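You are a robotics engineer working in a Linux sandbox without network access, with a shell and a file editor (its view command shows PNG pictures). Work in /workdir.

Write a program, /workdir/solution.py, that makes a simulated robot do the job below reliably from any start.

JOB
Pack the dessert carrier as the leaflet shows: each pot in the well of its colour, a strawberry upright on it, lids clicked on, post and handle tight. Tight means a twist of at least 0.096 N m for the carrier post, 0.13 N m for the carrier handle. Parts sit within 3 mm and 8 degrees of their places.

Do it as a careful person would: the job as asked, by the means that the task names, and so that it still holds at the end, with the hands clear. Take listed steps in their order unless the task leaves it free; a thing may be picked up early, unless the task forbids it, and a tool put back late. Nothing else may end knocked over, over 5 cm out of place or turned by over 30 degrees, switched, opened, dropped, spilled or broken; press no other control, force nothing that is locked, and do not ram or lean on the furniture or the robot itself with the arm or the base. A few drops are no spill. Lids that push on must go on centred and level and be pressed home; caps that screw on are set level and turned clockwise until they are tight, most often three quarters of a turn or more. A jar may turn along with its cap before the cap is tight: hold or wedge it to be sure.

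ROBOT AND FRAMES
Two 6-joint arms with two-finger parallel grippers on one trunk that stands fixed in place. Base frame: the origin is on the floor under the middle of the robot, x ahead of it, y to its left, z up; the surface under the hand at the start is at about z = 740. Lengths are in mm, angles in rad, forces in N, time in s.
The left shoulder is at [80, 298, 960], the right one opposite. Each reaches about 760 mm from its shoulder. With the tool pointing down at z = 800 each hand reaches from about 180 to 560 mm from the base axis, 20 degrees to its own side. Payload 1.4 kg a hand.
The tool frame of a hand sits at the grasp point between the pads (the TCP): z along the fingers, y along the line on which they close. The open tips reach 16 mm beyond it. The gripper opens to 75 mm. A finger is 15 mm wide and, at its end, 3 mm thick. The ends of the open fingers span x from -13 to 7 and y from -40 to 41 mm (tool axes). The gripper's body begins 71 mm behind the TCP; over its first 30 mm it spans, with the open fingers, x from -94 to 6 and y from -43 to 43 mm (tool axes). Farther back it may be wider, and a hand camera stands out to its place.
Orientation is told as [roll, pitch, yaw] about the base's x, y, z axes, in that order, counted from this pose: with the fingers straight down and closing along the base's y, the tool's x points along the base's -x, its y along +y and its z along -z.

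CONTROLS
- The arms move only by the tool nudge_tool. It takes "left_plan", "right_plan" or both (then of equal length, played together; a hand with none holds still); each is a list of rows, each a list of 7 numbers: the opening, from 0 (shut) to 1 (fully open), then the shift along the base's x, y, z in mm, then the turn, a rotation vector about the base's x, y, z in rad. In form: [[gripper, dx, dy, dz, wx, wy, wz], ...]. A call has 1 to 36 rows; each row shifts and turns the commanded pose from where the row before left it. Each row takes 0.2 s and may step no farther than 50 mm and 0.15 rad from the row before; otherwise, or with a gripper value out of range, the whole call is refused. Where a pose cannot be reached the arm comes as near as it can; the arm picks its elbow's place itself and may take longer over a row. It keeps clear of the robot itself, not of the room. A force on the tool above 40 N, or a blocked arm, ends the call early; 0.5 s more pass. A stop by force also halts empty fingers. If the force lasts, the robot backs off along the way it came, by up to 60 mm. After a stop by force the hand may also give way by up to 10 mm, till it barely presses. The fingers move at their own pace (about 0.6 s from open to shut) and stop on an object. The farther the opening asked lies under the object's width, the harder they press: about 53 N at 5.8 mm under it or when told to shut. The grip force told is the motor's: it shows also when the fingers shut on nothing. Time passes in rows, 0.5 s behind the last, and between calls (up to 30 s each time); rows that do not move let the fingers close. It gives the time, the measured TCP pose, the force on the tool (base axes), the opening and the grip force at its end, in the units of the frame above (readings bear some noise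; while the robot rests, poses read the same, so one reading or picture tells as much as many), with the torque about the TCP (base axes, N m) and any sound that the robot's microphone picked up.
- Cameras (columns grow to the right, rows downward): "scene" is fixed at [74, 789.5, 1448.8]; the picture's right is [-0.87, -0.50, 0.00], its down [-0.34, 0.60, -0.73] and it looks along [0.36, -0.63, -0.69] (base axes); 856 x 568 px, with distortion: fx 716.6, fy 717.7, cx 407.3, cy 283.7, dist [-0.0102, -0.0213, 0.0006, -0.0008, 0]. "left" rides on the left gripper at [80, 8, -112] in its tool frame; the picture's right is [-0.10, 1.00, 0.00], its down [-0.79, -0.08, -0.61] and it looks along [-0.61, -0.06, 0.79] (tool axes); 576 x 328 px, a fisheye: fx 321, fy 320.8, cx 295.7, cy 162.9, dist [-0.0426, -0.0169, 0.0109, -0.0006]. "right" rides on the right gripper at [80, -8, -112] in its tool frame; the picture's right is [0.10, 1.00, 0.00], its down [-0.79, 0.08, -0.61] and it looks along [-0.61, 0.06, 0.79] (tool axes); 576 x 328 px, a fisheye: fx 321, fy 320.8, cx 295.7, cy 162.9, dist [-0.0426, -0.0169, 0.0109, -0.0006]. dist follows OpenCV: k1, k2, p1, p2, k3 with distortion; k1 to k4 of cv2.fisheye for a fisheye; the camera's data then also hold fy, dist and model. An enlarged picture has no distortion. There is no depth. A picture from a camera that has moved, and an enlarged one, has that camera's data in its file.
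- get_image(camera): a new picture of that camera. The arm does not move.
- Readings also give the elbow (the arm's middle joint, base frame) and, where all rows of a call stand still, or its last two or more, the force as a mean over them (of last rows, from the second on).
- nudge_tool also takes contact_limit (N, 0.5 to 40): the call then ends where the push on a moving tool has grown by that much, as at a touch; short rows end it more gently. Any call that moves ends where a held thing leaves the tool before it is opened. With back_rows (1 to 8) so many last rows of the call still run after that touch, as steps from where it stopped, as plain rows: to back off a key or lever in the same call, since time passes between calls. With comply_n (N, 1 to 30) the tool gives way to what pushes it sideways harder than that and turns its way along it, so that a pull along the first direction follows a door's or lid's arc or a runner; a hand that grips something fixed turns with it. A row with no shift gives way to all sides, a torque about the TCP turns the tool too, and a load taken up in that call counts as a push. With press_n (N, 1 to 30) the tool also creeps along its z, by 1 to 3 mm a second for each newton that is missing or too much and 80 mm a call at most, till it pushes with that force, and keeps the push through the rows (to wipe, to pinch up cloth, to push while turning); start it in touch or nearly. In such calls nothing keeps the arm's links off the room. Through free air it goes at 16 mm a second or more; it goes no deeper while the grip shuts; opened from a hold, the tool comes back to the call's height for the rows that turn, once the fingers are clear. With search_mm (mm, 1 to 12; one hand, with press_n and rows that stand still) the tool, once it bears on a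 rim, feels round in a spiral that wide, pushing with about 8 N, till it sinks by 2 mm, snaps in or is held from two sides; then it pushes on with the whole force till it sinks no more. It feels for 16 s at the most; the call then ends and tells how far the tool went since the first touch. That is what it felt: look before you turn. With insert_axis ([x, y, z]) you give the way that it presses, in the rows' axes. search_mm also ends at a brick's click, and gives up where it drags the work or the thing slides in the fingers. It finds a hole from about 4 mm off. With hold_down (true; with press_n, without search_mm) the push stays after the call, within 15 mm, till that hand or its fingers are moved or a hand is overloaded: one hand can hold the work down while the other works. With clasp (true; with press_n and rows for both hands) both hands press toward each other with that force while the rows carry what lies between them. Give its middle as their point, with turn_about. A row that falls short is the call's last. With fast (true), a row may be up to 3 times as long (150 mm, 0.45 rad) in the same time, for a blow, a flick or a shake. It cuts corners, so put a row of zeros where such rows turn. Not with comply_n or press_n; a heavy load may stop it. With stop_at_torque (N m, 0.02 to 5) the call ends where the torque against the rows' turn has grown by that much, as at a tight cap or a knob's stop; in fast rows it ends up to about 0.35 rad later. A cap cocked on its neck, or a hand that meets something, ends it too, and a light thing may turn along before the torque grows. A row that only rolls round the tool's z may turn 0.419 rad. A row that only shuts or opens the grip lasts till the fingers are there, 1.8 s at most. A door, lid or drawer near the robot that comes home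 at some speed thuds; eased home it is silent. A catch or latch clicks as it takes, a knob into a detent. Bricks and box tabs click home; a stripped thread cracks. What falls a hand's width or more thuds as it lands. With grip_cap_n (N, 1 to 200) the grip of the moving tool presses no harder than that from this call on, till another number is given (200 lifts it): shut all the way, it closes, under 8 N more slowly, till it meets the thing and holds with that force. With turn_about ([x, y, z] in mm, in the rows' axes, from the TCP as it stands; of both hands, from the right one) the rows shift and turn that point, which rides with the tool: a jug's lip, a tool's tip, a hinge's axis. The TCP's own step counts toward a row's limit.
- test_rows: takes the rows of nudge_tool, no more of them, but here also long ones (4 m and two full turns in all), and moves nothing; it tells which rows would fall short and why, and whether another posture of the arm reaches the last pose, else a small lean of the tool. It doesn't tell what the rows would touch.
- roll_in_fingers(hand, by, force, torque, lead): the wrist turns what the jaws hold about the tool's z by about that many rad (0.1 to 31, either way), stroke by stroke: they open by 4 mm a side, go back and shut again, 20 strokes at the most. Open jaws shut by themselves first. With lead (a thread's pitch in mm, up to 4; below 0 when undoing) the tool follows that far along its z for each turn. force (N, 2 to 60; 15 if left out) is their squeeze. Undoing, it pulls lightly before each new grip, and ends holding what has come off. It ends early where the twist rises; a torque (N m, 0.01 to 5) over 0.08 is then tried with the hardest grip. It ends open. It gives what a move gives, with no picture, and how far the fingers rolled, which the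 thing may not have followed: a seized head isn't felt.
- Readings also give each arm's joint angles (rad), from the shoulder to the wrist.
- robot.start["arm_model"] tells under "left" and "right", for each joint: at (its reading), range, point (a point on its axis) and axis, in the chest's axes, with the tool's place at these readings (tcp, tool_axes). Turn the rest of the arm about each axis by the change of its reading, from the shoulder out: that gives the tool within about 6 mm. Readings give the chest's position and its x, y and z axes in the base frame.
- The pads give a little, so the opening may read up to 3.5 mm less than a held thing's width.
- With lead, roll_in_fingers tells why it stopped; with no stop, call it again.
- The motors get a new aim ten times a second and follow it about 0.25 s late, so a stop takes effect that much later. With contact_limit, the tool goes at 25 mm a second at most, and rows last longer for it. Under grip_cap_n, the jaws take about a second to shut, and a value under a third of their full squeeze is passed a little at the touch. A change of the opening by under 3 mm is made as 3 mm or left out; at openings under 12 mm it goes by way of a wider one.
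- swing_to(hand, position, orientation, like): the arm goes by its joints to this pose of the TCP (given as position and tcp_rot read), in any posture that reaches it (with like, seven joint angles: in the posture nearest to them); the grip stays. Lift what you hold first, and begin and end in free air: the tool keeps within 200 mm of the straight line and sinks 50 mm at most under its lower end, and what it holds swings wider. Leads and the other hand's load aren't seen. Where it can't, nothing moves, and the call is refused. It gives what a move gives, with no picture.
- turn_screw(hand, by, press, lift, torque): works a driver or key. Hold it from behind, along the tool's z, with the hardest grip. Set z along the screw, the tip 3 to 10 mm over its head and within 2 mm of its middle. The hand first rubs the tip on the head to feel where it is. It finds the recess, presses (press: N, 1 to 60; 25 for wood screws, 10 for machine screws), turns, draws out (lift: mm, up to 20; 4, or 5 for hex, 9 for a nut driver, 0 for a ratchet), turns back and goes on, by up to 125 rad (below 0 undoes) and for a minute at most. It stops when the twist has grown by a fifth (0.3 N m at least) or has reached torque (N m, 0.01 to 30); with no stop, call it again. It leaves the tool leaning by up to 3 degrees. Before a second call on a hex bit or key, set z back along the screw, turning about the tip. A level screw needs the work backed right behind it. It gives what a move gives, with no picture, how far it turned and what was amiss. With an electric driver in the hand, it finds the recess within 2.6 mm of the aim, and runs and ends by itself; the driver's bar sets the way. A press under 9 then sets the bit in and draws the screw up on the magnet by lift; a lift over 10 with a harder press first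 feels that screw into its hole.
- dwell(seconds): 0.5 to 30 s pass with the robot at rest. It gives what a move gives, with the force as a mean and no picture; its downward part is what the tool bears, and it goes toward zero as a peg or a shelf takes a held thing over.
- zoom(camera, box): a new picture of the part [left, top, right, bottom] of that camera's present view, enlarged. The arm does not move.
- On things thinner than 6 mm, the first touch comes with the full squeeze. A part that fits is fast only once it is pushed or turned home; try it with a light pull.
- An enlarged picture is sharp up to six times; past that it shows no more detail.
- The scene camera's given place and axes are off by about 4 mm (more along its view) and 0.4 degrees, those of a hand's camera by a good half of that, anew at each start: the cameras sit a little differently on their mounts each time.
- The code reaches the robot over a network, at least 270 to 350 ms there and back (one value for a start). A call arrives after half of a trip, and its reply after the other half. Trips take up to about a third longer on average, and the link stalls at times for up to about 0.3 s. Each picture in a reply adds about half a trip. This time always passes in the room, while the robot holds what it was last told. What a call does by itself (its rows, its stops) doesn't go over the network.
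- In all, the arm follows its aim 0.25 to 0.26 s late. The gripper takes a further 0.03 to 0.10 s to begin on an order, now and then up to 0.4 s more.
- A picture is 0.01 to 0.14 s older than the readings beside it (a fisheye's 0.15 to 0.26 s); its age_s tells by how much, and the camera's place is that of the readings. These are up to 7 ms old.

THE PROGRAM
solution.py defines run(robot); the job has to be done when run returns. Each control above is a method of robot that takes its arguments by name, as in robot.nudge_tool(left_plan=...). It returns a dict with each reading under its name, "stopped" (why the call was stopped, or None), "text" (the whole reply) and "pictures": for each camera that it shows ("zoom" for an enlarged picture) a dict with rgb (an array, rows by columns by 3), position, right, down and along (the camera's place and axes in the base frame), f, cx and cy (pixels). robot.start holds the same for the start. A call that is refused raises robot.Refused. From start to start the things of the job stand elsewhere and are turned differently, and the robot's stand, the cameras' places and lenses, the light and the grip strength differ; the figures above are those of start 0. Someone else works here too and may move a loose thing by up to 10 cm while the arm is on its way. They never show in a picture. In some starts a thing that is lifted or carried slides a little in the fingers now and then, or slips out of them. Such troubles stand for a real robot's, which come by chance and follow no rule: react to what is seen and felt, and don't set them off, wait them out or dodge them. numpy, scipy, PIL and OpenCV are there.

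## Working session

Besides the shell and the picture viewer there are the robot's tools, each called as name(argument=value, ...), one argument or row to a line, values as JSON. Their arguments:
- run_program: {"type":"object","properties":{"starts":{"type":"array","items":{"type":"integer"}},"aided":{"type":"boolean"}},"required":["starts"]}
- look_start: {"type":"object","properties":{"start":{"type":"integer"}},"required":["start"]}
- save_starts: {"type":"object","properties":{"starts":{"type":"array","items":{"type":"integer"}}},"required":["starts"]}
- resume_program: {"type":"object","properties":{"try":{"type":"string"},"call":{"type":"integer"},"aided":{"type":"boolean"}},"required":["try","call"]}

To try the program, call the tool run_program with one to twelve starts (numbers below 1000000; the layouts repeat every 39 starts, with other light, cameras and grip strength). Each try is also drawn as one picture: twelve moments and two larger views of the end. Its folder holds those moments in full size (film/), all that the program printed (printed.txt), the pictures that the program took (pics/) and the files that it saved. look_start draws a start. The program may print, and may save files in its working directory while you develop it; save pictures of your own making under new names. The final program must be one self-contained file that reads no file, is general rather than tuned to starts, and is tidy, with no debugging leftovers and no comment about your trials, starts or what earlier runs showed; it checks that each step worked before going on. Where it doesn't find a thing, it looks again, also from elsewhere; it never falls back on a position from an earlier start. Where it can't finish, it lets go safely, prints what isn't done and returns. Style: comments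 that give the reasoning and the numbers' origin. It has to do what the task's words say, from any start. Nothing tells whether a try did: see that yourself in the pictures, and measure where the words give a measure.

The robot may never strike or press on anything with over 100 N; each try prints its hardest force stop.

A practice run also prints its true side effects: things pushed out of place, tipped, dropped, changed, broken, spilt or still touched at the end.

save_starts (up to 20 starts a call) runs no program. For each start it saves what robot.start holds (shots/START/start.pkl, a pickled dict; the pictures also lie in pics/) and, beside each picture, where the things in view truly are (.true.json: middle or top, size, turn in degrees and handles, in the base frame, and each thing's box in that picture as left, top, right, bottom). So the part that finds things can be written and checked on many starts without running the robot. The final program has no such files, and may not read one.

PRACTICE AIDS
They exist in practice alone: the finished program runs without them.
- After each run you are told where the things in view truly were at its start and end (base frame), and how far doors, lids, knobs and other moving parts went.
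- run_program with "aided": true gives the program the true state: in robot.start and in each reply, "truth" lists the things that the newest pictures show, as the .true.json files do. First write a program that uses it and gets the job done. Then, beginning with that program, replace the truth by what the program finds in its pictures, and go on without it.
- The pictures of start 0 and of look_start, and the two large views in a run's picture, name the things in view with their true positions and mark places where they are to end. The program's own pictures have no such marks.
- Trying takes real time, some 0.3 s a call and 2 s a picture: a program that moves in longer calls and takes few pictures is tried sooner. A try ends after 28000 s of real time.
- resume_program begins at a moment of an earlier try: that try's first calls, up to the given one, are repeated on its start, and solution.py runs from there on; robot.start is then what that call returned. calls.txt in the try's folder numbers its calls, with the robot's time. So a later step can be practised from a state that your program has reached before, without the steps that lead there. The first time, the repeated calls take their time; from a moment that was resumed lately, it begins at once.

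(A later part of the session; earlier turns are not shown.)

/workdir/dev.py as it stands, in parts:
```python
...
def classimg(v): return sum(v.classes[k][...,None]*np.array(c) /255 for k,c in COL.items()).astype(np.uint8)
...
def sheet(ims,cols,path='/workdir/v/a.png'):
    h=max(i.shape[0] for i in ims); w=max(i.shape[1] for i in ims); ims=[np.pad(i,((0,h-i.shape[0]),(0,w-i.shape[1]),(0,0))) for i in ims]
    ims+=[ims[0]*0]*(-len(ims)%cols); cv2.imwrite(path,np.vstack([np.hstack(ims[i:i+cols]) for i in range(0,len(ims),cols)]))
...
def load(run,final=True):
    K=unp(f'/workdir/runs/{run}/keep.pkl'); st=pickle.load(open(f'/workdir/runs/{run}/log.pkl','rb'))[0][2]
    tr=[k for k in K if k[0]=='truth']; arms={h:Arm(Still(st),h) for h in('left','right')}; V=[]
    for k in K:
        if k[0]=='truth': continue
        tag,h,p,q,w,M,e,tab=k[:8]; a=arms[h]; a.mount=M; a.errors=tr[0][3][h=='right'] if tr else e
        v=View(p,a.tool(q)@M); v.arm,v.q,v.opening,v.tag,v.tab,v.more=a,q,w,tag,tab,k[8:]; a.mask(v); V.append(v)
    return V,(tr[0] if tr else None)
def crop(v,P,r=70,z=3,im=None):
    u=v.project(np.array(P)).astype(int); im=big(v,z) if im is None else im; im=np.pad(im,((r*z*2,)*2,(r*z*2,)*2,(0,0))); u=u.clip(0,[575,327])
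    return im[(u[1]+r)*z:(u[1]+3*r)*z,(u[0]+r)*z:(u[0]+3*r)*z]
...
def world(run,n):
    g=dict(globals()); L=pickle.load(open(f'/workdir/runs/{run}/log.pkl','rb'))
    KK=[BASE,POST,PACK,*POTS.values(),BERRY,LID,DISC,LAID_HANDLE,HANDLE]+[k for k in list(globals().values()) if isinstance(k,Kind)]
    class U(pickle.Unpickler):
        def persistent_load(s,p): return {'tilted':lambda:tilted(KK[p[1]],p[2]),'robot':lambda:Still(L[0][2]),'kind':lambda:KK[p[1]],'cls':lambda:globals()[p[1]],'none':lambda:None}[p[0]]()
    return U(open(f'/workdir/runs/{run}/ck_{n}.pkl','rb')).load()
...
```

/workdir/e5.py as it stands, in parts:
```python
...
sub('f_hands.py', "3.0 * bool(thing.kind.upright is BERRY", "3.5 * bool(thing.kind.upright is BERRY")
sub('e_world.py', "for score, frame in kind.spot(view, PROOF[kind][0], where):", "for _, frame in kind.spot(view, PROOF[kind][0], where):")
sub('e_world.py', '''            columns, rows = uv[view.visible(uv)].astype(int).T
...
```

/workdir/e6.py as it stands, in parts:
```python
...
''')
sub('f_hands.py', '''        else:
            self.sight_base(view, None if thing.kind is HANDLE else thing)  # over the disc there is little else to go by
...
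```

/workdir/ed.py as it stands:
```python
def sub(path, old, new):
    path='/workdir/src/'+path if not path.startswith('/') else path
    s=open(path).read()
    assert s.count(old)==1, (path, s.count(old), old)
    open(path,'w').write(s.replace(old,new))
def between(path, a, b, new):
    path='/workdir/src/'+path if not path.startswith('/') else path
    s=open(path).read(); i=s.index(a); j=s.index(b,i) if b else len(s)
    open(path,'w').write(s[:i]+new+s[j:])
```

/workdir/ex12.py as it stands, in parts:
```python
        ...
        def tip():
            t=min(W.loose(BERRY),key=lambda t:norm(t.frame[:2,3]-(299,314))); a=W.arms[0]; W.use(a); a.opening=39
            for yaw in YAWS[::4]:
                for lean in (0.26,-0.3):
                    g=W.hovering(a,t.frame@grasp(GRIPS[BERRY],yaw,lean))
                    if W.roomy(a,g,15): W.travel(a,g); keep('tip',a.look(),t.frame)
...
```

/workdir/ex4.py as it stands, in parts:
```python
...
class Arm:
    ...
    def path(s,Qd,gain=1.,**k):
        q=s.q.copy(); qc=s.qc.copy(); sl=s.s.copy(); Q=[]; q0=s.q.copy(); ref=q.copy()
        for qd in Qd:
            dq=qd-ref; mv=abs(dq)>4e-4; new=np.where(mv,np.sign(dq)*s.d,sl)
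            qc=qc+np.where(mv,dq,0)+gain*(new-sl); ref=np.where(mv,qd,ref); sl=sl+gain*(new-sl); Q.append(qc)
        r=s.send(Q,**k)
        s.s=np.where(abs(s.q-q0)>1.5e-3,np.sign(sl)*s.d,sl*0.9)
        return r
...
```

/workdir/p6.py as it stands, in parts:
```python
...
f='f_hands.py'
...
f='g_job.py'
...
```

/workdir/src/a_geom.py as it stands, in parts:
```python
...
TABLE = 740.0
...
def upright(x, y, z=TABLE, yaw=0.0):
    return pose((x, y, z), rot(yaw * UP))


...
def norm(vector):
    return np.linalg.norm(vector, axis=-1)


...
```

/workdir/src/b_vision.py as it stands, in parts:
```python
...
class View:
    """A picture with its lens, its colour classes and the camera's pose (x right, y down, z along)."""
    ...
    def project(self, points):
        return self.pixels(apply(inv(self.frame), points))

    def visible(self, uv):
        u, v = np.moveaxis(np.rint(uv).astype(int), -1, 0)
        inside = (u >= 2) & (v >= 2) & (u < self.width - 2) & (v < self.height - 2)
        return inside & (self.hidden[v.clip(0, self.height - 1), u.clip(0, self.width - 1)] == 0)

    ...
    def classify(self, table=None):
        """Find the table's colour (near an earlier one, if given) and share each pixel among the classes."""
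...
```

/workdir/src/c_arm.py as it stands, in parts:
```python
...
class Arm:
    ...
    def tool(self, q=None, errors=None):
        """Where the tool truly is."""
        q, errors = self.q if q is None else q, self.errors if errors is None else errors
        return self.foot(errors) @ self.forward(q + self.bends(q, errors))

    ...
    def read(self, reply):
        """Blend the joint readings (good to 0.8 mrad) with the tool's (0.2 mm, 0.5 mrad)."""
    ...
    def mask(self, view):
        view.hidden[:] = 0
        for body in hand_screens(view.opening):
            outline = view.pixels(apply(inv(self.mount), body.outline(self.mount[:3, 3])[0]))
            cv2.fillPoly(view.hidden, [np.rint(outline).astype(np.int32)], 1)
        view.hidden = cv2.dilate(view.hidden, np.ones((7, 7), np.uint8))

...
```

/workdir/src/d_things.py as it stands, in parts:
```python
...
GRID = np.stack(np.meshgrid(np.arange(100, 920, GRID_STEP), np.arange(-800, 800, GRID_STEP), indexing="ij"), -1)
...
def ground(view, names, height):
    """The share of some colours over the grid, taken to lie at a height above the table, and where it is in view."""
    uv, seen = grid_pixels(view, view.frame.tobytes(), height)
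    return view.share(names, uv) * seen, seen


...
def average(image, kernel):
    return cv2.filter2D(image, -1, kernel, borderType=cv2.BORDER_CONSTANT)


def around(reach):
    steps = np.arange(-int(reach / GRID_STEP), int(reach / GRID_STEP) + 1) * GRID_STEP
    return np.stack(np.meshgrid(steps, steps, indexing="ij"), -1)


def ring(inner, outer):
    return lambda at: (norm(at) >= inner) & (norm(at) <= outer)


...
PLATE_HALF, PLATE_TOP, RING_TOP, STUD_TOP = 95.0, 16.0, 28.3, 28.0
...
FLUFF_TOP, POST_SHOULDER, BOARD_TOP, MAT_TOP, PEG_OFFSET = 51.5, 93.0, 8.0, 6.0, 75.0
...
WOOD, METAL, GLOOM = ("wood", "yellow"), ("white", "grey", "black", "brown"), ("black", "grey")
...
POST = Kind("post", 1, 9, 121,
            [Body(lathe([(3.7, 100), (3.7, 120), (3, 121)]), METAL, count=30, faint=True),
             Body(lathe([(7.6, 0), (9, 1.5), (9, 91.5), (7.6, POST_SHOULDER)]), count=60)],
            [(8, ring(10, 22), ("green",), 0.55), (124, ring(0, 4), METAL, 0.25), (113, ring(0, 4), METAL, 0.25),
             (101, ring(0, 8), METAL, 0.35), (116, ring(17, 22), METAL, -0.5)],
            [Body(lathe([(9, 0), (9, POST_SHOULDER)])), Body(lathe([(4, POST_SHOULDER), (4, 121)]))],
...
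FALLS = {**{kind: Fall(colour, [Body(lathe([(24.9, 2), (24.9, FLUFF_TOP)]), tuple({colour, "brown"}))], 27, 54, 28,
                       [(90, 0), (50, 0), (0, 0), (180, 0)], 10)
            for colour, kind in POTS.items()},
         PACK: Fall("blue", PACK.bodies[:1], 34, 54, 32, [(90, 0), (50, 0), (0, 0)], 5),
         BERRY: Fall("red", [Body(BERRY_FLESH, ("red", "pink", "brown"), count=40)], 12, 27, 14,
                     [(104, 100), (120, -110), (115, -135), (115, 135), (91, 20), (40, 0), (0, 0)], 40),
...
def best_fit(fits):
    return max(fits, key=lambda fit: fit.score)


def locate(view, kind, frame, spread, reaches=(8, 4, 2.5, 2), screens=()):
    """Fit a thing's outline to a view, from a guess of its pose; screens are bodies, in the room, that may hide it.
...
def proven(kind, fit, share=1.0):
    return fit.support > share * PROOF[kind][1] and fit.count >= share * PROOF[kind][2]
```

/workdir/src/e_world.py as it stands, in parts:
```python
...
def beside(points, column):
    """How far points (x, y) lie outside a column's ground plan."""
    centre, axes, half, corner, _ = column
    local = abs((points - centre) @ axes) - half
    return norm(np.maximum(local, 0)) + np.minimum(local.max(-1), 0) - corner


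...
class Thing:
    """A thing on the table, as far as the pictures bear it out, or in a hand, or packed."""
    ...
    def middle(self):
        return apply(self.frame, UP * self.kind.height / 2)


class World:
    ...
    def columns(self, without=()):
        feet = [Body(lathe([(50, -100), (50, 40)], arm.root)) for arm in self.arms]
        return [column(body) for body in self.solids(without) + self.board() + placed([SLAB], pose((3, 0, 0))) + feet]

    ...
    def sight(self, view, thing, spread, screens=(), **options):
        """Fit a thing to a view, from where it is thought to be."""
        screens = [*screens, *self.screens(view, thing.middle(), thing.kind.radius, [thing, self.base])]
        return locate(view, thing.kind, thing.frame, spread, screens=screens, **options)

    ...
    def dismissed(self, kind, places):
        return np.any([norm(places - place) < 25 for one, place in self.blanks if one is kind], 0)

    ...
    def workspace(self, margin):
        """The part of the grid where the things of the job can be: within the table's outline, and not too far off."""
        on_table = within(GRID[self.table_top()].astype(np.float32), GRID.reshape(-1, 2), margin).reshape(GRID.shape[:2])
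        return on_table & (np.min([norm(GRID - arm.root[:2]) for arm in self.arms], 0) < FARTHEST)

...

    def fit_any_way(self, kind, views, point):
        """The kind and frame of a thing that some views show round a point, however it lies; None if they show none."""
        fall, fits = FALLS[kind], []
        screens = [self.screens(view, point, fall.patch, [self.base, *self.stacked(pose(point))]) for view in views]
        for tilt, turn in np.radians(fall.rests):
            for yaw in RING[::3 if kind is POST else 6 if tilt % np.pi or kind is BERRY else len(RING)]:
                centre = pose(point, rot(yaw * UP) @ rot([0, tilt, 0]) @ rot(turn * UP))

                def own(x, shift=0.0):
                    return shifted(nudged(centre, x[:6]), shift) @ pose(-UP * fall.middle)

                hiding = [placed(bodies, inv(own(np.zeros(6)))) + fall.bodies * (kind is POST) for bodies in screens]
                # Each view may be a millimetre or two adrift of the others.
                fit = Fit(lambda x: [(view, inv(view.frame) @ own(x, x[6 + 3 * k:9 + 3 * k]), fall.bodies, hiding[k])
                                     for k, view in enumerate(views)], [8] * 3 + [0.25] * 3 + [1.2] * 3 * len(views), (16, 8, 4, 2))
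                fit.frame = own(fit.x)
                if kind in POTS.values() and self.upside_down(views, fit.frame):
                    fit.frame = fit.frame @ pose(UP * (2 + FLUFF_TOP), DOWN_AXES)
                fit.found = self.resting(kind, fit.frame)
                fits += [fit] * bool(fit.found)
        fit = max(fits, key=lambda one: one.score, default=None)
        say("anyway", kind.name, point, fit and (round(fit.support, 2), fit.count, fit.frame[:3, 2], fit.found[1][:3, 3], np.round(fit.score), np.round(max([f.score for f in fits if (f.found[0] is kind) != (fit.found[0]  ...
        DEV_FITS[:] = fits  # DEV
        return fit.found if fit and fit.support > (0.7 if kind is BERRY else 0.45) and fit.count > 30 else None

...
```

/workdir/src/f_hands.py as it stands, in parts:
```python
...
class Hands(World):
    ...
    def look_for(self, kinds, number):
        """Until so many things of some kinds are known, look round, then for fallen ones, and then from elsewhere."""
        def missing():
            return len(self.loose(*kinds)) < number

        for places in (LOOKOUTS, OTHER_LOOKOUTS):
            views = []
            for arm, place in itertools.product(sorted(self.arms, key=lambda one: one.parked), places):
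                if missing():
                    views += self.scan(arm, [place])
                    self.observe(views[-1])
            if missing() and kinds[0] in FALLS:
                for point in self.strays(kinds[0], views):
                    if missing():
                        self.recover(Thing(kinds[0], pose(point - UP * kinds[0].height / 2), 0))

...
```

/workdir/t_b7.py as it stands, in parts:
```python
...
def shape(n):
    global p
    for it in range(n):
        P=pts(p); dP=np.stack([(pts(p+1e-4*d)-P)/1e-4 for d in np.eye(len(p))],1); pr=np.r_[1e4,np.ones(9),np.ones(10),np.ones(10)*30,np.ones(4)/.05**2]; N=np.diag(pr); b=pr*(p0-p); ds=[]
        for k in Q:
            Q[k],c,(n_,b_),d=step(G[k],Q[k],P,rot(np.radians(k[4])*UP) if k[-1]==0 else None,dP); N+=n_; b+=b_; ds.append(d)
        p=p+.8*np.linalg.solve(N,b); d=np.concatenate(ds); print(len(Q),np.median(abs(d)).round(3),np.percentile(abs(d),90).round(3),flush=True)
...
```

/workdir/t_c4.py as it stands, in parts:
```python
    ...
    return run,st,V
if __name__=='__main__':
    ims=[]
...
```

```bash
cd /workdir && cat src/b_vision.py | sed -n 1,290p | grep -v '^\s*$' | head -270; ls runs/050_start357/ ; ls runs/050_start357/pics | wc -l
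```

```text
# -------------------------------------------------------------------- colour
# Colours relative to the table top's, which cancels each camera's cast and exposure:
# (log R/G, log B/G, least and greatest log brightness, spread of the first two).
PALETTE = {
    "table": [(0.0, 0.0, -0.55, 0.2, 0.035)],
    "white": [(0.19, -0.15, -0.15, 0.5, 0.04)],
    "black": [(0.18, -0.11, -2.2, -0.75, 0.06)],
    "grey": [(0.15, -0.07, -0.75, -0.35, 0.04)],
    "yellow": [(0.24, -0.72, -0.55, 0.25, 0.06), (0.22, -0.52, -0.35, 0.25, 0.055)],
    "pink": [(0.48, -0.04, -0.4, 0.3, 0.05), (0.60, 0.0, -0.5, 0.1, 0.05), (0.38, -0.04, -0.3, 0.25, 0.04)],
    "purple": [(0.28, 0.18, -0.55, 0.1, 0.06), (0.42, 0.38, -0.8, -0.1, 0.07)],
    "brown": [(0.36, -0.23, -0.75, -0.2, 0.06), (0.56, -0.36, -1.3, -0.45, 0.07)],
    "red": [(1.2, -0.12, -1.6, -0.6, 0.17)],
    "blue": [(-0.48, 0.29, -0.9, -0.1, 0.09)],
    "wood": [(0.34, -0.48, -0.4, 0.15, 0.04)],
    "green": [(-0.06, -0.29, -0.4, 0.15, 0.045)],
    "floor": [(0.68, -0.38, -0.45, 0.1, 0.06)],
}
FLAVOURS = ("yellow", "pink", "purple", "brown")
DARK = 8.0  # added before taking logarithms, so that the grain in dark pixels stays small
def log_colour(rgb, table):
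    level = np.log(rgb + DARK) - np.log(table + DARK)
    return np.stack([level[..., 0] - level[..., 1], level[..., 2] - level[..., 1], level.mean(-1)])
class View:
    """A picture with its lens, its colour classes and the camera's pose (x right, y down, z along)."""
    def __init__(self, picture, frame):
        self.picture, self.frame = picture, frame
        self.rgb = picture["rgb"]
        self.height, self.width = self.rgb.shape[:2]
        self.hidden = np.zeros((self.height, self.width), np.uint8)
        self.classes, self.table = {}, None
    def pixels(self, points):
        """Where points, given in the camera's frame, appear."""
        lens, (x, y, z) = self.picture, np.moveaxis(points, -1, 0)
        k = lens.get("dist")
        if lens.get("model") == "fisheye":
            radius = np.maximum(np.hypot(x, y), 1e-9)
            angle = np.minimum(np.arctan2(radius, z), 1.5)
            scale = angle * np.polyval([k[3], k[2], k[1], k[0], 1], angle ** 2) / radius
            u, v = x * scale, y * scale
        else:
            u, v = x / np.maximum(z, 1), y / np.maximum(z, 1)
            if k is not None:
                r2 = np.minimum(u * u + v * v, 1.5)
                scale = np.polyval([k[4], k[1], k[0], 1], r2)
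                u, v = (u * scale + 2 * k[2] * u * v + k[3] * (r2 + 2 * u * u),
                        v * scale + 2 * k[3] * u * v + k[2] * (r2 + 2 * v * v))
        return np.stack([lens["cx"] + lens["f"] * u, lens["cy"] + lens.get("fy", lens["f"]) * v], -1)
    def project(self, points):
        return self.pixels(apply(inv(self.frame), points))
    def visible(self, uv):
        u, v = np.moveaxis(np.rint(uv).astype(int), -1, 0)
        inside = (u >= 2) & (v >= 2) & (u < self.width - 2) & (v < self.height - 2)
        return inside & (self.hidden[v.clip(0, self.height - 1), u.clip(0, self.width - 1)] == 0)
    def colours(self, uv):
        return np.stack([map_coordinates(self.rgb[..., c], [uv[..., 1], uv[..., 0]], float, 1, "nearest")
                         for c in range(3)], -1)
    def classify(self, table=None):
        """Find the table's colour (near an earlier one, if given) and share each pixel among the classes."""
        smooth = cv2.GaussianBlur(self.rgb.astype(np.float32), (0, 0), 0.6)
        few = smooth[::3, ::3][self.hidden[::3, ::3] == 0]
        if table is None:  # the table is the commonest colour that is bluer than it is red
            blue = few[(few[:, 2] > 1.06 * few[:, 0]) & (few[:, 2] < 1.8 * few[:, 0]) & (few[:, 1] > few[:, 0])
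                       & (few[:, 1] > 60)]
            table = np.median(blue if len(blue) > 50 else few, axis=0)
        for spread in (0.08, 0.05):
            u, v, level = log_colour(few, table)
            same = few[(np.hypot(u, v) < spread) & (abs(level) < 0.5)]
            if len(same) > 400:
                same = same[same[:, 1] >= np.percentile(same[:, 1], 25)]  # without the shadows
                table = np.median(same, axis=0)
        self.table, colour = table, log_colour(smooth, table).astype(np.float32)
        scores = {}
        for name, kinds in PALETTE.items():
            best = np.full(self.hidden.shape, 1e3, np.float32)
            for u, v, low, high, spread in kinds:
                shades = [(u, v, low, high)]
                for level in np.arange(high, low, -0.1):  # bright shades are clipped in overexposed pictures
                    rgb = (table + DARK) * np.exp(np.array([u, 0, v]) - (u + v) / 3 + level) - DARK
                    if rgb.max() > 255 and (rgb.min() < 215 or name in ("table", "white")):
                        clipped = log_colour(np.minimum(rgb, 255), table)
                        shades.append((*clipped, clipped[2]))
                for a, b, low, high in np.float32(shades):
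                    hue = ((colour[0] - a) ** 2 + (colour[1] - b) ** 2) / np.float32(spread ** 2)
                    best = np.minimum(best, hue + 100 * (colour[2] - colour[2].clip(low, high)) ** 2)
            scores[name] = 1 / (1 + best / 4) ** 4
        total = sum(scores.values()) + 1e-4
        self.classes = {name: (255 * score / total).astype(np.uint8) for name, score in scores.items()}
        return self
    def share(self, names, uv):
        """How far the colour at some pixels is one of the named ones, from 0 to 1."""
        image, maps = sum(self.classes[name] for name in names), uv.reshape(-1, *uv.shape[-2:]).astype(np.float32)
        return cv2.remap(image, maps, None, cv2.INTER_LINEAR).reshape(uv.shape[:-1]) / np.float32(255)
# ------------------------------------------------------------------ outlines
RING = np.linspace(0, 2 * np.pi, 72, endpoint=False)
def lathe(profile, at=(0, 0, 0)):
    """Points on the circles (radius, height) of a turned shape."""
    return np.vstack([np.c_[r * np.cos(RING), r * np.sin(RING), np.full(len(RING), z)] for r, z in profile]) + at
def rounded_box(half, radius, at):
    arc = np.linspace(0, np.pi / 2, 4)
    corner = np.array([[np.cos(a) * np.cos(b), np.cos(a) * np.sin(b), np.sin(a)] for a in arc for b in arc])
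    corner = corner * radius + np.array(half) - radius
    return np.vstack([corner * sign for sign in itertools.product((1, -1), repeat=3)]) + at
def seen_from(eye, points, target):
    """Pinhole picture of points from eye, looking at target; its axes are right-handed like a camera's."""
    along = (target - eye) / norm(target - eye)
    right = np.cross([0.31, 0.9, 0.13], along)
    right /= norm(right)
    rays = points - eye
    flat = np.c_[rays @ right, rays @ np.cross(along, right)]
    return (1000 * flat / np.maximum(rays @ along, 1)[:, None]).astype(np.float32)
def within(polygon, points, margin=0.0):
    """Which points lie inside a convex polygon, or less than margin outside it."""
    hull = cv2.convexHull(polygon)[:, 0]
    edge = np.roll(hull, -1, axis=0) - hull
    normal = np.c_[edge[:, 1], -edge[:, 0]] / np.maximum(norm(edge), 1e-9)[:, None]
    return ((points @ normal.T - (hull * normal).sum(1)) < margin).all(1)
class Body:
    """A convex piece of a thing; its silhouette has the colours `inside` on one side, `outside` on the other.
    Where it is `faint`, a mere step in shade counts as an edge too, if less. With no colours
    given, it is a mirror that looks darker than what lies behind it, or has another hue.
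    """
    def __init__(self, points, inside=None, outside=None, count=60, faint=False):
        self.points, self.inside, self.outside, self.count, self.faint = points, inside, outside, count, faint
    def outline(self, eye):
        """Points on the silhouette and directions along it (clockwise in the picture)."""
        flat = seen_from(eye, self.points, self.points.mean(0))
        first = cv2.convexHull(flat, returnPoints=False)[:, 0]
        second = np.roll(first, -1)
        length = norm(flat[second] - flat[first])
        ends = np.cumsum(length)
        marks = (np.arange(self.count) + 0.5) * ends[-1] / self.count
        k = np.searchsorted(ends, marks)
        step = self.points[second[k]] - self.points[first[k]]
        return self.points[second[k]] - step * ((ends[k] - marks) / length[k])[:, None], step
    def covers(self, eye, points, margin=8.0):
        target = points.mean(0)
        return within(seen_from(eye, self.points, target), seen_from(eye, points, target), margin)
class Hole(Body):
    """What shows through a stack of circles; `inside` is the colour seen through them."""
    def outline(self, eye):
        circles = self.points.reshape(-1, len(RING), 3)
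        flat = seen_from(eye, self.points, self.points.mean(0)).reshape(len(circles), -1, 2)
        points, steps = [], []
        for k, circle in enumerate(circles):
            keep = np.arange(len(RING)) % max(1, len(RING) // self.count) == 0
            for other in set(range(len(circles))) - {k}:
                keep &= within(flat[other], flat[k])
            turn = np.sign(cv2.contourArea(flat[k], oriented=True))
            points.append(circle[keep])
            steps.append(turn * (np.roll(circle, -1, axis=0) - np.roll(circle, 1, axis=0))[keep])
        return np.vstack(points), np.vstack(steps)
class Rim(Body):
    """The near third of a circular edge round the z axis, which shows inside a thing's silhouette."""
    def outline(self, eye):
        points, steps = super().outline(eye)
        near = points[:, :2] @ eye[:2] > 0.5 * norm(eye[:2]) * norm(points[:, :2])
        return points[near], steps[near]
def find_edges(view, uv, normal, body, reach):
    """Along each outward normal: the offset of the step between the body's colours, and how clear it is."""
    pace = 0.5 if reach < 10 else 1.0
    side = int(round(2.0 / pace))
    offsets = np.arange(-reach - 3, reach + 3 + pace / 2, pace)
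    line = uv[:, None] + normal[:, None] * offsets[None, :, None]
    along = normal[:, None, ::-1] * [-1, 1]
    lines = np.stack([line - along, line, line + along])
    colours = view.colours(lines).mean(0)
    if body.inside or body.outside:
        inner = view.share(body.inside, lines).mean(0) if body.inside else None
        outer = view.share(body.outside, lines).mean(0) if body.outside else None
        inner, outer = 1 - outer if inner is None else inner, 1 - inner if outer is None else outer
        if body.faint:
            inner, outer = (inner, np.maximum(outer, 0.4)) if body.inside else (np.maximum(inner, 0.4), outer)
        step = np.roll(inner, side, axis=1) * np.roll(outer, -side, axis=1)
    else:
        shade = log_colour(colours, view.table)
        red, blue, level = np.roll(shade, -side, axis=2) - np.roll(shade, side, axis=2)
        step = np.clip(5 * (np.maximum(level, 0) + 1.5 * np.hypot(red, blue)), 0, 1)
    change = gaussian_filter1d(colours, 0.6 / pace, axis=1, order=1) / pace
    slope = norm(change) / view.table.mean()
    score = step * np.minimum(slope, 0.08) * np.exp(-0.5 * (offsets / reach) ** 2) * (abs(offsets) <= reach)
    row, k = np.arange(len(uv)), score.argmax(1).clip(3, len(offsets) - 4)
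    clear = step[row, k] * (slope[row, k] > 0.02)
    # The edge lies where the colour changes fastest from the one side's to the other's.
    far = (k + 2 * side).clip(0, len(offsets) - 1), (k - 2 * side).clip(0, len(offsets) - 1)
    rate = (change * (colours[row, far[0]] - colours[row, far[1]])[:, None]).sum(-1)
    for _ in range(side + 1):
        k = (k + np.argmax([rate[row, k - 1], rate[row, k], rate[row, k + 1]], axis=0) - 1).clip(1, len(offsets) - 2)
    before, peak, after = rate[row, k - 1], rate[row, k], rate[row, k + 1]
    found = offsets[k] + pace * np.clip(0.5 * (before - after) / np.minimum(before - 2 * peak + after, -1e-6), -1, 1)
    return found, clear * view.visible(uv + normal * found[:, None])
class Fit:
    """Moves a model until its outlines lie on the pictures' edges.
    place(x) lists (view, the thing's pose in the camera's frame, bodies, screens); screens are
    bodies in the thing's frame that hide what lies behind them. x stays near zero within `spread`.
    """
    def __init__(self, place, spread, reaches=(10, 5, 3, 2)):
        self.place, self.x, spread = place, np.zeros(len(spread)), np.array(spread, float)
        self.support, self.count, self.score, self.cover = 0.0, 0, -np.inf, np.diag(spread ** 2)
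        for reach in reaches:
            self.measure(reach)
            if sum(len(seen[1]) for seen in self.seen) < 6:
                return
            clear = np.concatenate([seen[4] for seen in self.seen])
            for scale in (reach / 2, reach / 4, max(0.5, reach / 6)):
                miss = self.misses(self.x)
                slopes = np.stack([(self.misses(self.x + 1e-3 * d) - miss) * 1e3 for d in np.diag(spread)], 1)
                # Neighbouring edge points err alike, so each counts as if it were good to 1.5 px only.
                weight = clear / (1 + (miss / scale) ** 2) ** 2 / 1.5 ** 2
                normal = slopes.T * weight @ slopes + np.eye(len(spread))
                self.x -= spread * np.linalg.solve(normal, slopes.T @ (weight * miss) + self.x / spread)
        self.cover = np.linalg.inv(normal) * np.outer(spread, spread)
        miss = self.misses(self.x)
        self.count = int((abs(miss) < 1.3).sum())
        self.support = self.count / max(self.expected, 1)
        # For weighing rival fits: close edges count for it, missing ones and a far stray from the start against it.
        self.score = np.exp(-miss ** 2 / 2).sum() - 0.3 * self.expected - 0.3 * ((self.x / spread) ** 2).sum()
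    def measure(self, reach):
        self.seen, self.expected = [], 0
        for index, (view, frame, bodies, screens) in enumerate(self.place(self.x)):
            eye = inv(frame)[:3, 3]
            for body in bodies:
                points, steps = body.outline(eye)
                if not len(points):
                    continue
                uv = view.pixels(apply(frame, points))
                along = view.pixels(apply(frame, points + 0.01 * steps / norm(steps)[:, None])) - uv
                normal = along[:, ::-1] * [1, -1] / np.maximum(norm(along), 1e-9)[:, None]
                keep = view.visible(uv)
                for screen in screens:
                    if screen is not body:
                        keep &= ~screen.covers(eye, points)
                self.expected += keep.sum()
                if keep.any():
                    points, uv, normal = points[keep], uv[keep], normal[keep]
                    found, clear = find_edges(view, uv, normal, body, reach)
                    good = clear > 0.25
                    self.seen.append((index, points[good], (uv + normal * found[:, None])[good], normal[good],
                                      clear[good]))
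    def misses(self, x):
        placed = self.place(x)
        return np.concatenate([((placed[i][0].pixels(apply(placed[i][1], points)) - uv) * normal).sum(1)
                               for i, points, uv, normal, _ in self.seen])
calls.txt
ck_48.pkl
ck_62.pkl
ck_804.pkl
dev.txt
film
film.png
keep.pkl
log.pkl
pics
printed.txt
solution.py
740
```

```bash
cd /workdir && grep -n "def look" -A22 src/c_arm.py; ls runs/050_start357/pics | head -4; ls runs/050_start357/pics | sed -n 60,66p; python3 - <<'E'
import pickle
L=pickle.load(open('/workdir/runs/050_start357/log.pkl','rb'))
for i in (76,77,78,79,80,81): print(i,L[i][0],L[i][1] if L[i][0]=='get_image' else '',[k for k in L[i][2]][:40] if i==78 else '', {c:list(p) for c,p in (L[i][2].get('pictures') or {}).items()})
E
sed -n 76,84p runs/050_start357/calls.txt | cut -c1-150
```

```text
376:    def look(self):
377-        picture = self.robot.get_image(camera=self.name)["pictures"][self.name]
378-        view = View(picture, self.tool() @ self.mount)
379-        view.arm, view.q, view.opening = self, self.q.copy(), self.width
380-        self.mask(view)
381-        self.table = view.classify(self.table).table
382-        return view
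383-
384-    def mask(self, view):
385-        view.hidden[:] = 0
386-        for body in hand_screens(view.opening):
387-            outline = view.pixels(apply(inv(self.mount), body.outline(self.mount[:3, 3])[0]))
388-            cv2.fillPoly(view.hidden, [np.rint(outline).astype(np.int32)], 1)
389-        view.hidden = cv2.dilate(view.hidden, np.ones((7, 7), np.uint8))
390-
391-    def calibrate_mount(self, views):
392-        """Find where the camera sits on the hand from the outline of the open fingers."""
393-        screens = hand_screens(OPEN)
394-        edges, rest = [screens[k] for k in (0, 1, 3, 4)], Body(rounded_box((60, 80, 25), 1, (-50, 0, -67)), None)
395-        for view in views:
396-            view.hidden[:] = 0
397-        fit = Fit(lambda x: [(view, inv(nudged(self.mount, x)), edges, edges + [rest]) for view in views],
398-                  [2.5] * 3 + [0.003] * 3, (12, 6, 3, 2))
000_left.json
000_left.png
000_right.json
000_right.png
086_right.png
102_left.json
102_left.png
104_left.json
104_left.png
106_left.json
106_left.png
76 nudge_tool   {}
77 nudge_tool   {}
78 nudge_tool  ['stopped', 't', 'left_position', 'left_tcp_rot', 'left_force', 'left_mean force', 'left_torque', 'left_width', 'left_gripper_force', 'left_joint angles', 'left_elbow', 'right_position', 'right_tcp_rot', 'right_force', 'right_mean force', 'right_torque', 'right_width', 'right_gripper_force', 'right_joint angles', 'right_elbow', "right joints allow a turn about the tool's z of", 'chest position', 'chest axes', 'truth'] {}
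79 nudge_tool   {}
80 get_image {'camera': 'left'}  {}
81 nudge_tool   {}
76 190.5 s nudge_tool
77 192.5 s nudge_tool
78 196.7 s nudge_tool
79 200.1 s nudge_tool
80 200.4 s get_image
81 203.6 s nudge_tool
82 204.0 s get_image
83 207.0 s nudge_tool
84 207.3 s get_image
```

```bash
cd /workdir && cat > t_p1.py <<'E'
exec(open('dev.py').read())
def views_of(run,ck,lo,hi):
    W=world(run,ck); L=pickle.load(open(f'runs/{run}/log.pkl','rb')); V=[]
    for i,(n,k,r) in enumerate(L[:hi]):
        if n!='get_image':
            for a in W.arms: a.read(r)
        elif i>=lo:
            a=W.arms[k['camera']=='right']; f=f"runs/{run}/pics/{i:03d}_{a.name}"
            p=json.load(open(f+'.json')); p['rgb']=cv2.imread(f+'.png')[...,::-1].copy()
            v=View(p,a.tool()@a.mount); v.arm,v.q,v.opening,v.n=a,a.q.copy(),a.width,i; a.mask(v); a.table=v.classify(a.table).table; V.append(v)
    return W,V
if __name__=='__main__':
    W,V=views_of('050_start357',62,76,192)
    P=np.array([442,-231,800.]); ims=[]
    for v in V:
        if v.visible(v.project(P)) and norm(v.frame[:3,3]-P)<450:
            a=crop(v,P,60,2); b=crop(v,P,60,2,cv2.resize(classimg(v),None,fx=2,fy=2))
            cv2.putText(a,str(v.n),(5,20),0,.6,(0,0,255),2); ims+=[a,b]
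            fit=locate(v,POST,upright(442,-231),(6,1.5,.005,.1),(6,4,2.5)); print(v.n,round(fit.support,2),fit.count,fit.frame[:3,3])
    sheet(ims[:24],6)
E
sed -n 1,30p src/c_arm.py | grep -n "def read" ; grep -n "def read" -A12 src/c_arm.py | head -20; python3 t_p1.py
```

```text
146:    def read(self, reply):
147-        """Blend the joint readings (good to 0.8 mrad) with the tool's (0.2 mm, 0.5 mrad)."""
148-        q = np.array(reply[self.name + "_joint angles"])[JOINTS]
149-        frame = pose(reply[self.name + "_position"],
150-                     Rotation.from_euler("xyz", reply[self.name + "_tcp_rot"]).as_matrix() @ DOWN_AXES)
151-        weight = np.array([4e-3] * 3 + [1.6] * 3)
152-        slopes = self.slopes(q, model=self.forward) * weight[:, None]
153-        q = q + np.linalg.solve(slopes.T @ slopes + np.eye(6), slopes.T @ (gap(frame, self.forward(q)) * weight))
154-        self.motors = q - GIVE * (self.command - q).clip(-0.06, 0.06)
155-        self.q = self.q.clip(self.motors - PLAY, self.motors + PLAY)
156-        self.width, self.squeeze = reply[self.name + "_width"], reply[self.name + "_gripper_force"]
157-        self.force = np.array(reply.get(self.name + "_mean force", reply[self.name + "_force"]))
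158-        self.torque = np.array(reply[self.name + "_torque"])Traceback (most recent call last):
  File "/workdir/t_p1.py", line 13, in <module>
    W,V=views_of('050_start357',62,76,192)
        ~~~~~~~~^^^^^^^^^^^^^^^^^^^^^^^^^^
  File "/workdir/t_p1.py", line 9, in views_of
    p=json.load(open(f+'.json')); p['rgb']=cv2.imread(f+'.png')[...,::-1].copy()
                ~~~~^^^^^^^^^^^
FileNotFoundError: [Errno 2] No such file or directory: 'runs/050_start357/pics/082_left.json'
```

```bash
cd /workdir && ls runs/050_start357/pics/*.png | sed 's/.*\///' | awk -F_ '$1>=76 && $1<=200' | sort -n | tr '\n' ' '; python3 - <<'E'
import pickle
L=pickle.load(open('/workdir/runs/050_start357/log.pkl','rb'))
print([(i,k['camera'][0]) for i,(n,k,r) in enumerate(L[:200]) if n=='get_image' and i>70])
E
cat runs/050_start357/pics/080_left.json | head -c 600
```

```text
080_left.png 084_right.png 086_right.png 102_left.png 104_left.png 106_left.png 108_left.png 111_left.png 113_left.png 115_left.png 119_right.png 121_right.png 123_right.png 126_right.png 128_right.png 130_right.png 132_right.png 135_right.png 137_right.png 139_right.png 141_right.png 144_right.png 146_right.png 148_right.png 152_left.png 154_left.png 156_left.png 158_left.png 161_left.png 163_left.png 165_left.png 167_left.png 170_left.png 172_left.png 175_right.png 178_right.png 180_right.png 182_right.png 184_right.png 187_right.png 190_left.png 192_left.png 195_left.png 197_left.png 199_left.png [(80, 'l'), (82, 'l'), (84, 'l'), (86, 'l'), (88, 'l'), (90, 'l'), (92, 'l'), (95, 'r'), (97, 'r'), (99, 'r'), (101, 'r'), (103, 'r'), (105, 'r'), (107, 'r'), (109, 'r'), (111, 'r'), (113, 'r'), (115, 'r'), (117, 'r'), (119, 'r'), (121, 'r'), (124, 'l'), (126, 'l'), (128, 'l'), (130, 'l'), (132, 'l'), (134, 'l'), (136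, 'l'), (138, 'l'), (140, 'l'), (142, 'l'), (145, 'r'), (147, 'r'), (149, 'r'), (151, 'r'), (153, 'r'), (155, 'r'), (158, 'l'), (160, 'l'), (162, 'l'), (164, 'l'), (166, 'l'), (168, 'l'), (170, 'l'), (172, 'l'), (174, 'l'), (176, 'l'), (179, 'r'), (181, 'r'), (183, 'r'), (185, 'r'), (187, 'r'), (189, 'r'), (191, 'r'), (193, 'r'), (195, 'r'), (197, 'r'), (199, 'r')]
{"position": [296.0, 150.7, 932.5], "right": [0.6133, 0.7888, 0.0414], "down": [0.476, -0.4108, 0.7776], "along": [0.6304, -0.4572, -0.6273], "f": 321.0, "cx": 295.7, "cy": 162.9, "fy": 320.8, "dist": [-0.0426, -0.0169, 0.0109, -0.0006], "model": "fisheye", "age_s": 0.229}
```

```bash
cd /workdir && python3 - <<'E'
s=open('t_p1.py').read()
s=s.replace("V=[]\n","V=[]\n    F=sorted((f[:-4] for f in glob.glob(f'runs/{run}/pics/*.png') if '/000_' not in f),key=lambda f:int(os.path.basename(f).split('_')[0])); G=[i for i,l in enumerate(L) if l[0]=='get_image']; print(len(F),len(G)); F=dict(zip(G,F))\n",1)
s=s.replace('''f=f"runs/{run}/pics/{i:03d}_{a.name}"''','f=F[i]; assert a.name in f')
open('t_p1.py','w').write(s)
E
python3 t_p1.py
```

```text
367 367
95 0.83 59 [ 438.24 -230.87  739.77]
99 0.8 47 [ 440.07 -231.61  739.86]
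101 0.88 53 [ 439.64 -230.38  739.9 ]
105 0.9 66 [ 439.32 -230.11  739.82]
107 0.84 59 [ 440.37 -230.84  739.89]
109 0.79 56 [ 437.96 -230.76  739.69]
113 0.86 51 [ 440.35 -231.35  739.86]
115 0.84 53 [ 439.74 -230.27  739.85]
119 0.86 63 [ 439.22 -229.7   739.79]
121 0.8 56 [ 440.3  -230.93  739.93]
142 0.64 52 [ 438.77 -232.02  739.75]
```

View /workdir/v/a.png

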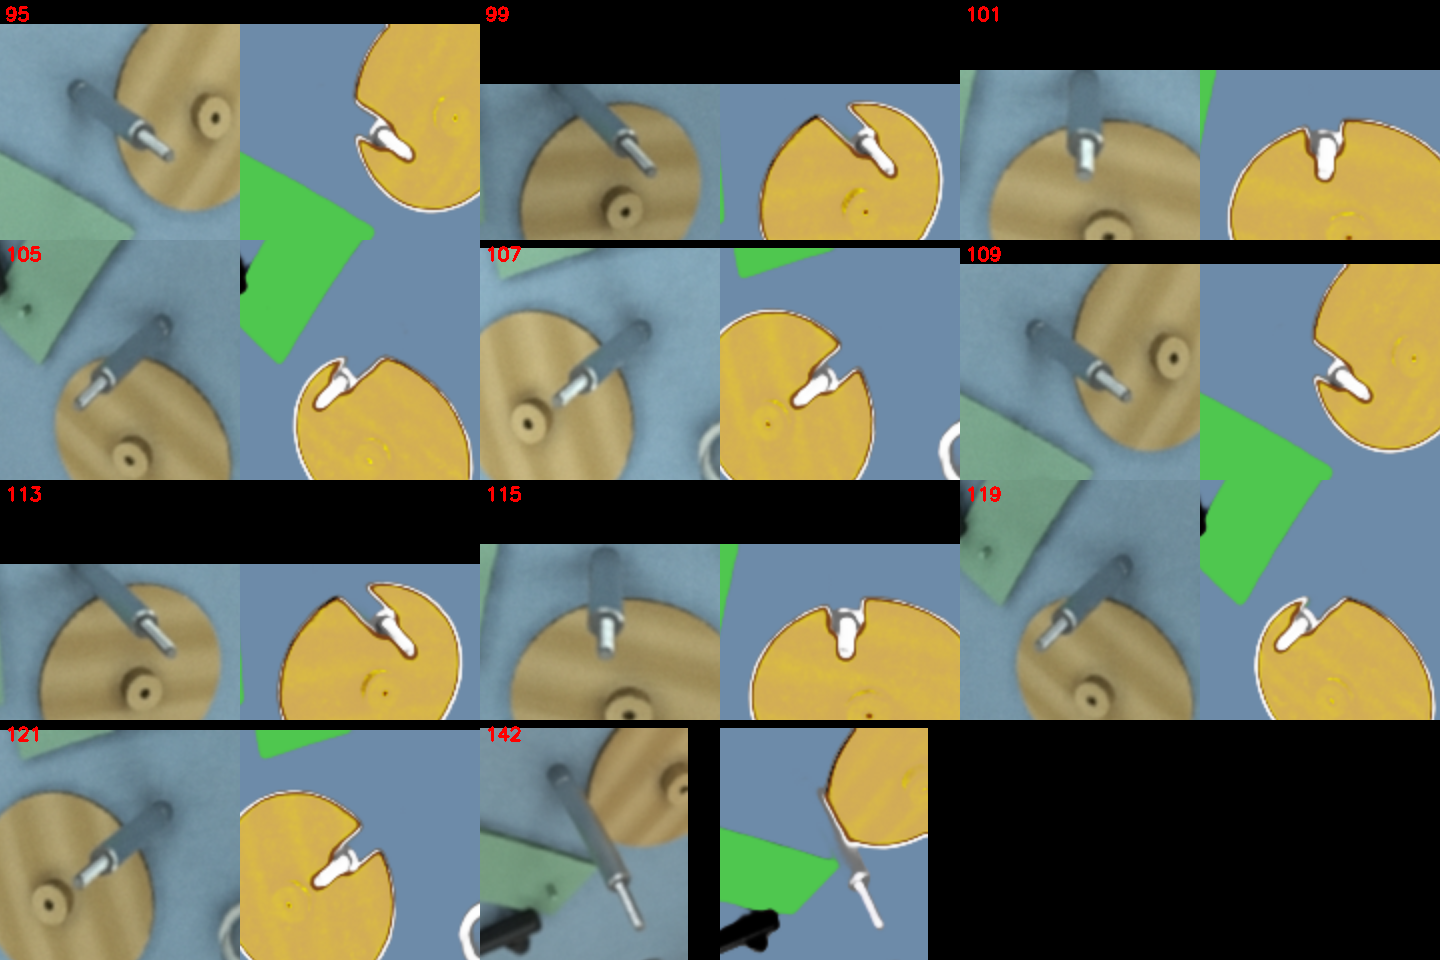

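```bash
cd /workdir && cp -r src src_bak50 && cat > e7.py <<'E'
exec(open('ed.py').read())
sub('e_world.py','''    def fit_any_way(self, kind, views, point):''','''    def find_standing_post(self, views):
        """A post that has landed on its foot mirrors all that is round it; map it where some views agree on its bright tip."""
        inner, outer = (ring(*radii)(around(24)).astype(np.float32) for radii in ((0, 4), (14, 22)))
        levels, scores = (0, BOARD_TOP, PLATE_TOP), []
        for level in levels:
            share, seen = np.sum([ground(view, METAL, level + height) for view in views for height in (95, 105, 115)], 0)
            scores.append(average(share / np.maximum(seen, 6), inner / inner.sum() - outer / outer.sum()))
        scores = np.array(scores) * (self.workspace(10) & (self.scenery > 0) & ~self.dismissed(POST, GRID))
        for _ in range(6):
            cell = np.unravel_index(scores.max(0).argmax(), GRID.shape[:2])
            place = GRID[cell]
            tops = [one[4] - TABLE for one in self.columns() if one[4] < TABLE + PLATE_TOP + 1 and beside(place, one) < 0]
            post = Thing(POST, upright(*place, TABLE + max(tops, default=0)), 3)
            fits = [self.sight(view, post, (6, 1.5, 0.005, 0), reaches=(6, 4, 2.5)) for view in views
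                    if view.visible(view.project(post.middle()))]
            fits = [fit for fit in fits if proven(POST, fit, 1.2)]
            say("standing", round(scores.max(), 2), post.frame[:3, 3], [(round(f.support, 2), f.count) for f in fits])  # DEV
            if len(fits) > 1:
                post.frame, post.trust = best_fit(fits).frame, 2.5
                self.sighted.append(post)
                return
            scores[:, norm(GRID - place) < 25] = 0

    def fit_any_way(self, kind, views, point):''')
sub('f_hands.py','''            if missing() and kinds[0] in FALLS:
''','''            if missing() and kinds[0] is POST:
                self.find_standing_post(views)
            if missing() and kinds[0] in FALLS:
''')
E
python3 e7.py && cat > t_p2.py <<'E'
exec(open('t_p1.py').read().split("if __name__")[0])
def say(*a): print(*a)
W,V=views_of('050_start357',62,76,192)
for lo,hi in ((76,136),(158,192)):
    W.sighted=[t for t in W.sighted if t.kind is not POST]
    vs=[v for v in V if lo<=v.n<hi]; t=time.time(); W.find_standing_post(vs); print(len(vs),time.time()-t,[t.frame[:3,3] for t in W.sighted if t.kind is POST])
# false positives: forbid the true place
W.sighted=[t for t in W.sighted if t.kind is not POST]; W.blanks.append((POST,np.array([440,-231.])))
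for lo,hi in ((76,136),(158,192)):
    W.find_standing_post([v for v in V if lo<=v.n<hi])
E
python3 t_p2.py; python3 t_d5.py 050 | tail -5
```

```text
367 367
standing 0.75 [ 440. -232.  740.] [(np.float64(0.78), 61), (np.float64(0.78), 61), (np.float64(0.83), 59), (np.float64(0.92), 70), (np.float64(0.81), 48), (np.float64(0.88), 52), (np.float64(0.9), 66), (np.float64(0.83), 58), (np.float64(0.79), 56), (np.float64(0.89), 68), (np.float64(0.85), 50), (np.float64(0.83), 52), (np.float64(0.86), 63), (np.float64(0.8), 56), (np.float64(0.83), 65), (np.float64(0.81), 63)]
27 2.021760940551758 [array([ 437.76, -234.19,  739.75])]
standing 0.6 [ 440. -236.  740.] [(np.float64(0.79), 56), (np.float64(0.89), 68), (np.float64(0.77), 61)]
17 1.0384714603424072 [array([ 441.57, -237.32,  740.07])]
standing 0.59 [676. 416. 740.] []
standing 0.56 [252. 392. 740.] []
standing 0.56 [692. 568. 740.] []
standing 0.54 [ 772. -212.  740.] []
standing 0.53 [ 744. -212.  740.] []
standing 0.51 [ 748. -136.  740.] []
standing 0.56 [ 416. -272.  740.] []
standing 0.45 [ 272. -572.  740.] []
standing 0.41 [ 408. -200.  740.] []
standing 0.39 [256. 172. 740.] []
standing 0.39 [664. -28. 740.] []
standing 0.37 [692. 412. 740.] []
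39 mean [-0.3  0.1  0.1  0.3 -0.3  0.1  0.0  0.0 -0.3  0.3  0.0  0.0 -0.1 -0.0 -0.2  0.1] 
sd [ 0.9  0.8  0.6  0.7  1.0  0.9  0.0  0.2  1.0  0.9  0.0  0.0  0.5  0.4  0.7  0.8]
cen err [ 0.2 -0.2] [ 0.8  0.7] chk err [ 0.1 -0.2] [ 1.0  0.8] move [-0.1  0.1] [ 0.4  0.6]
```

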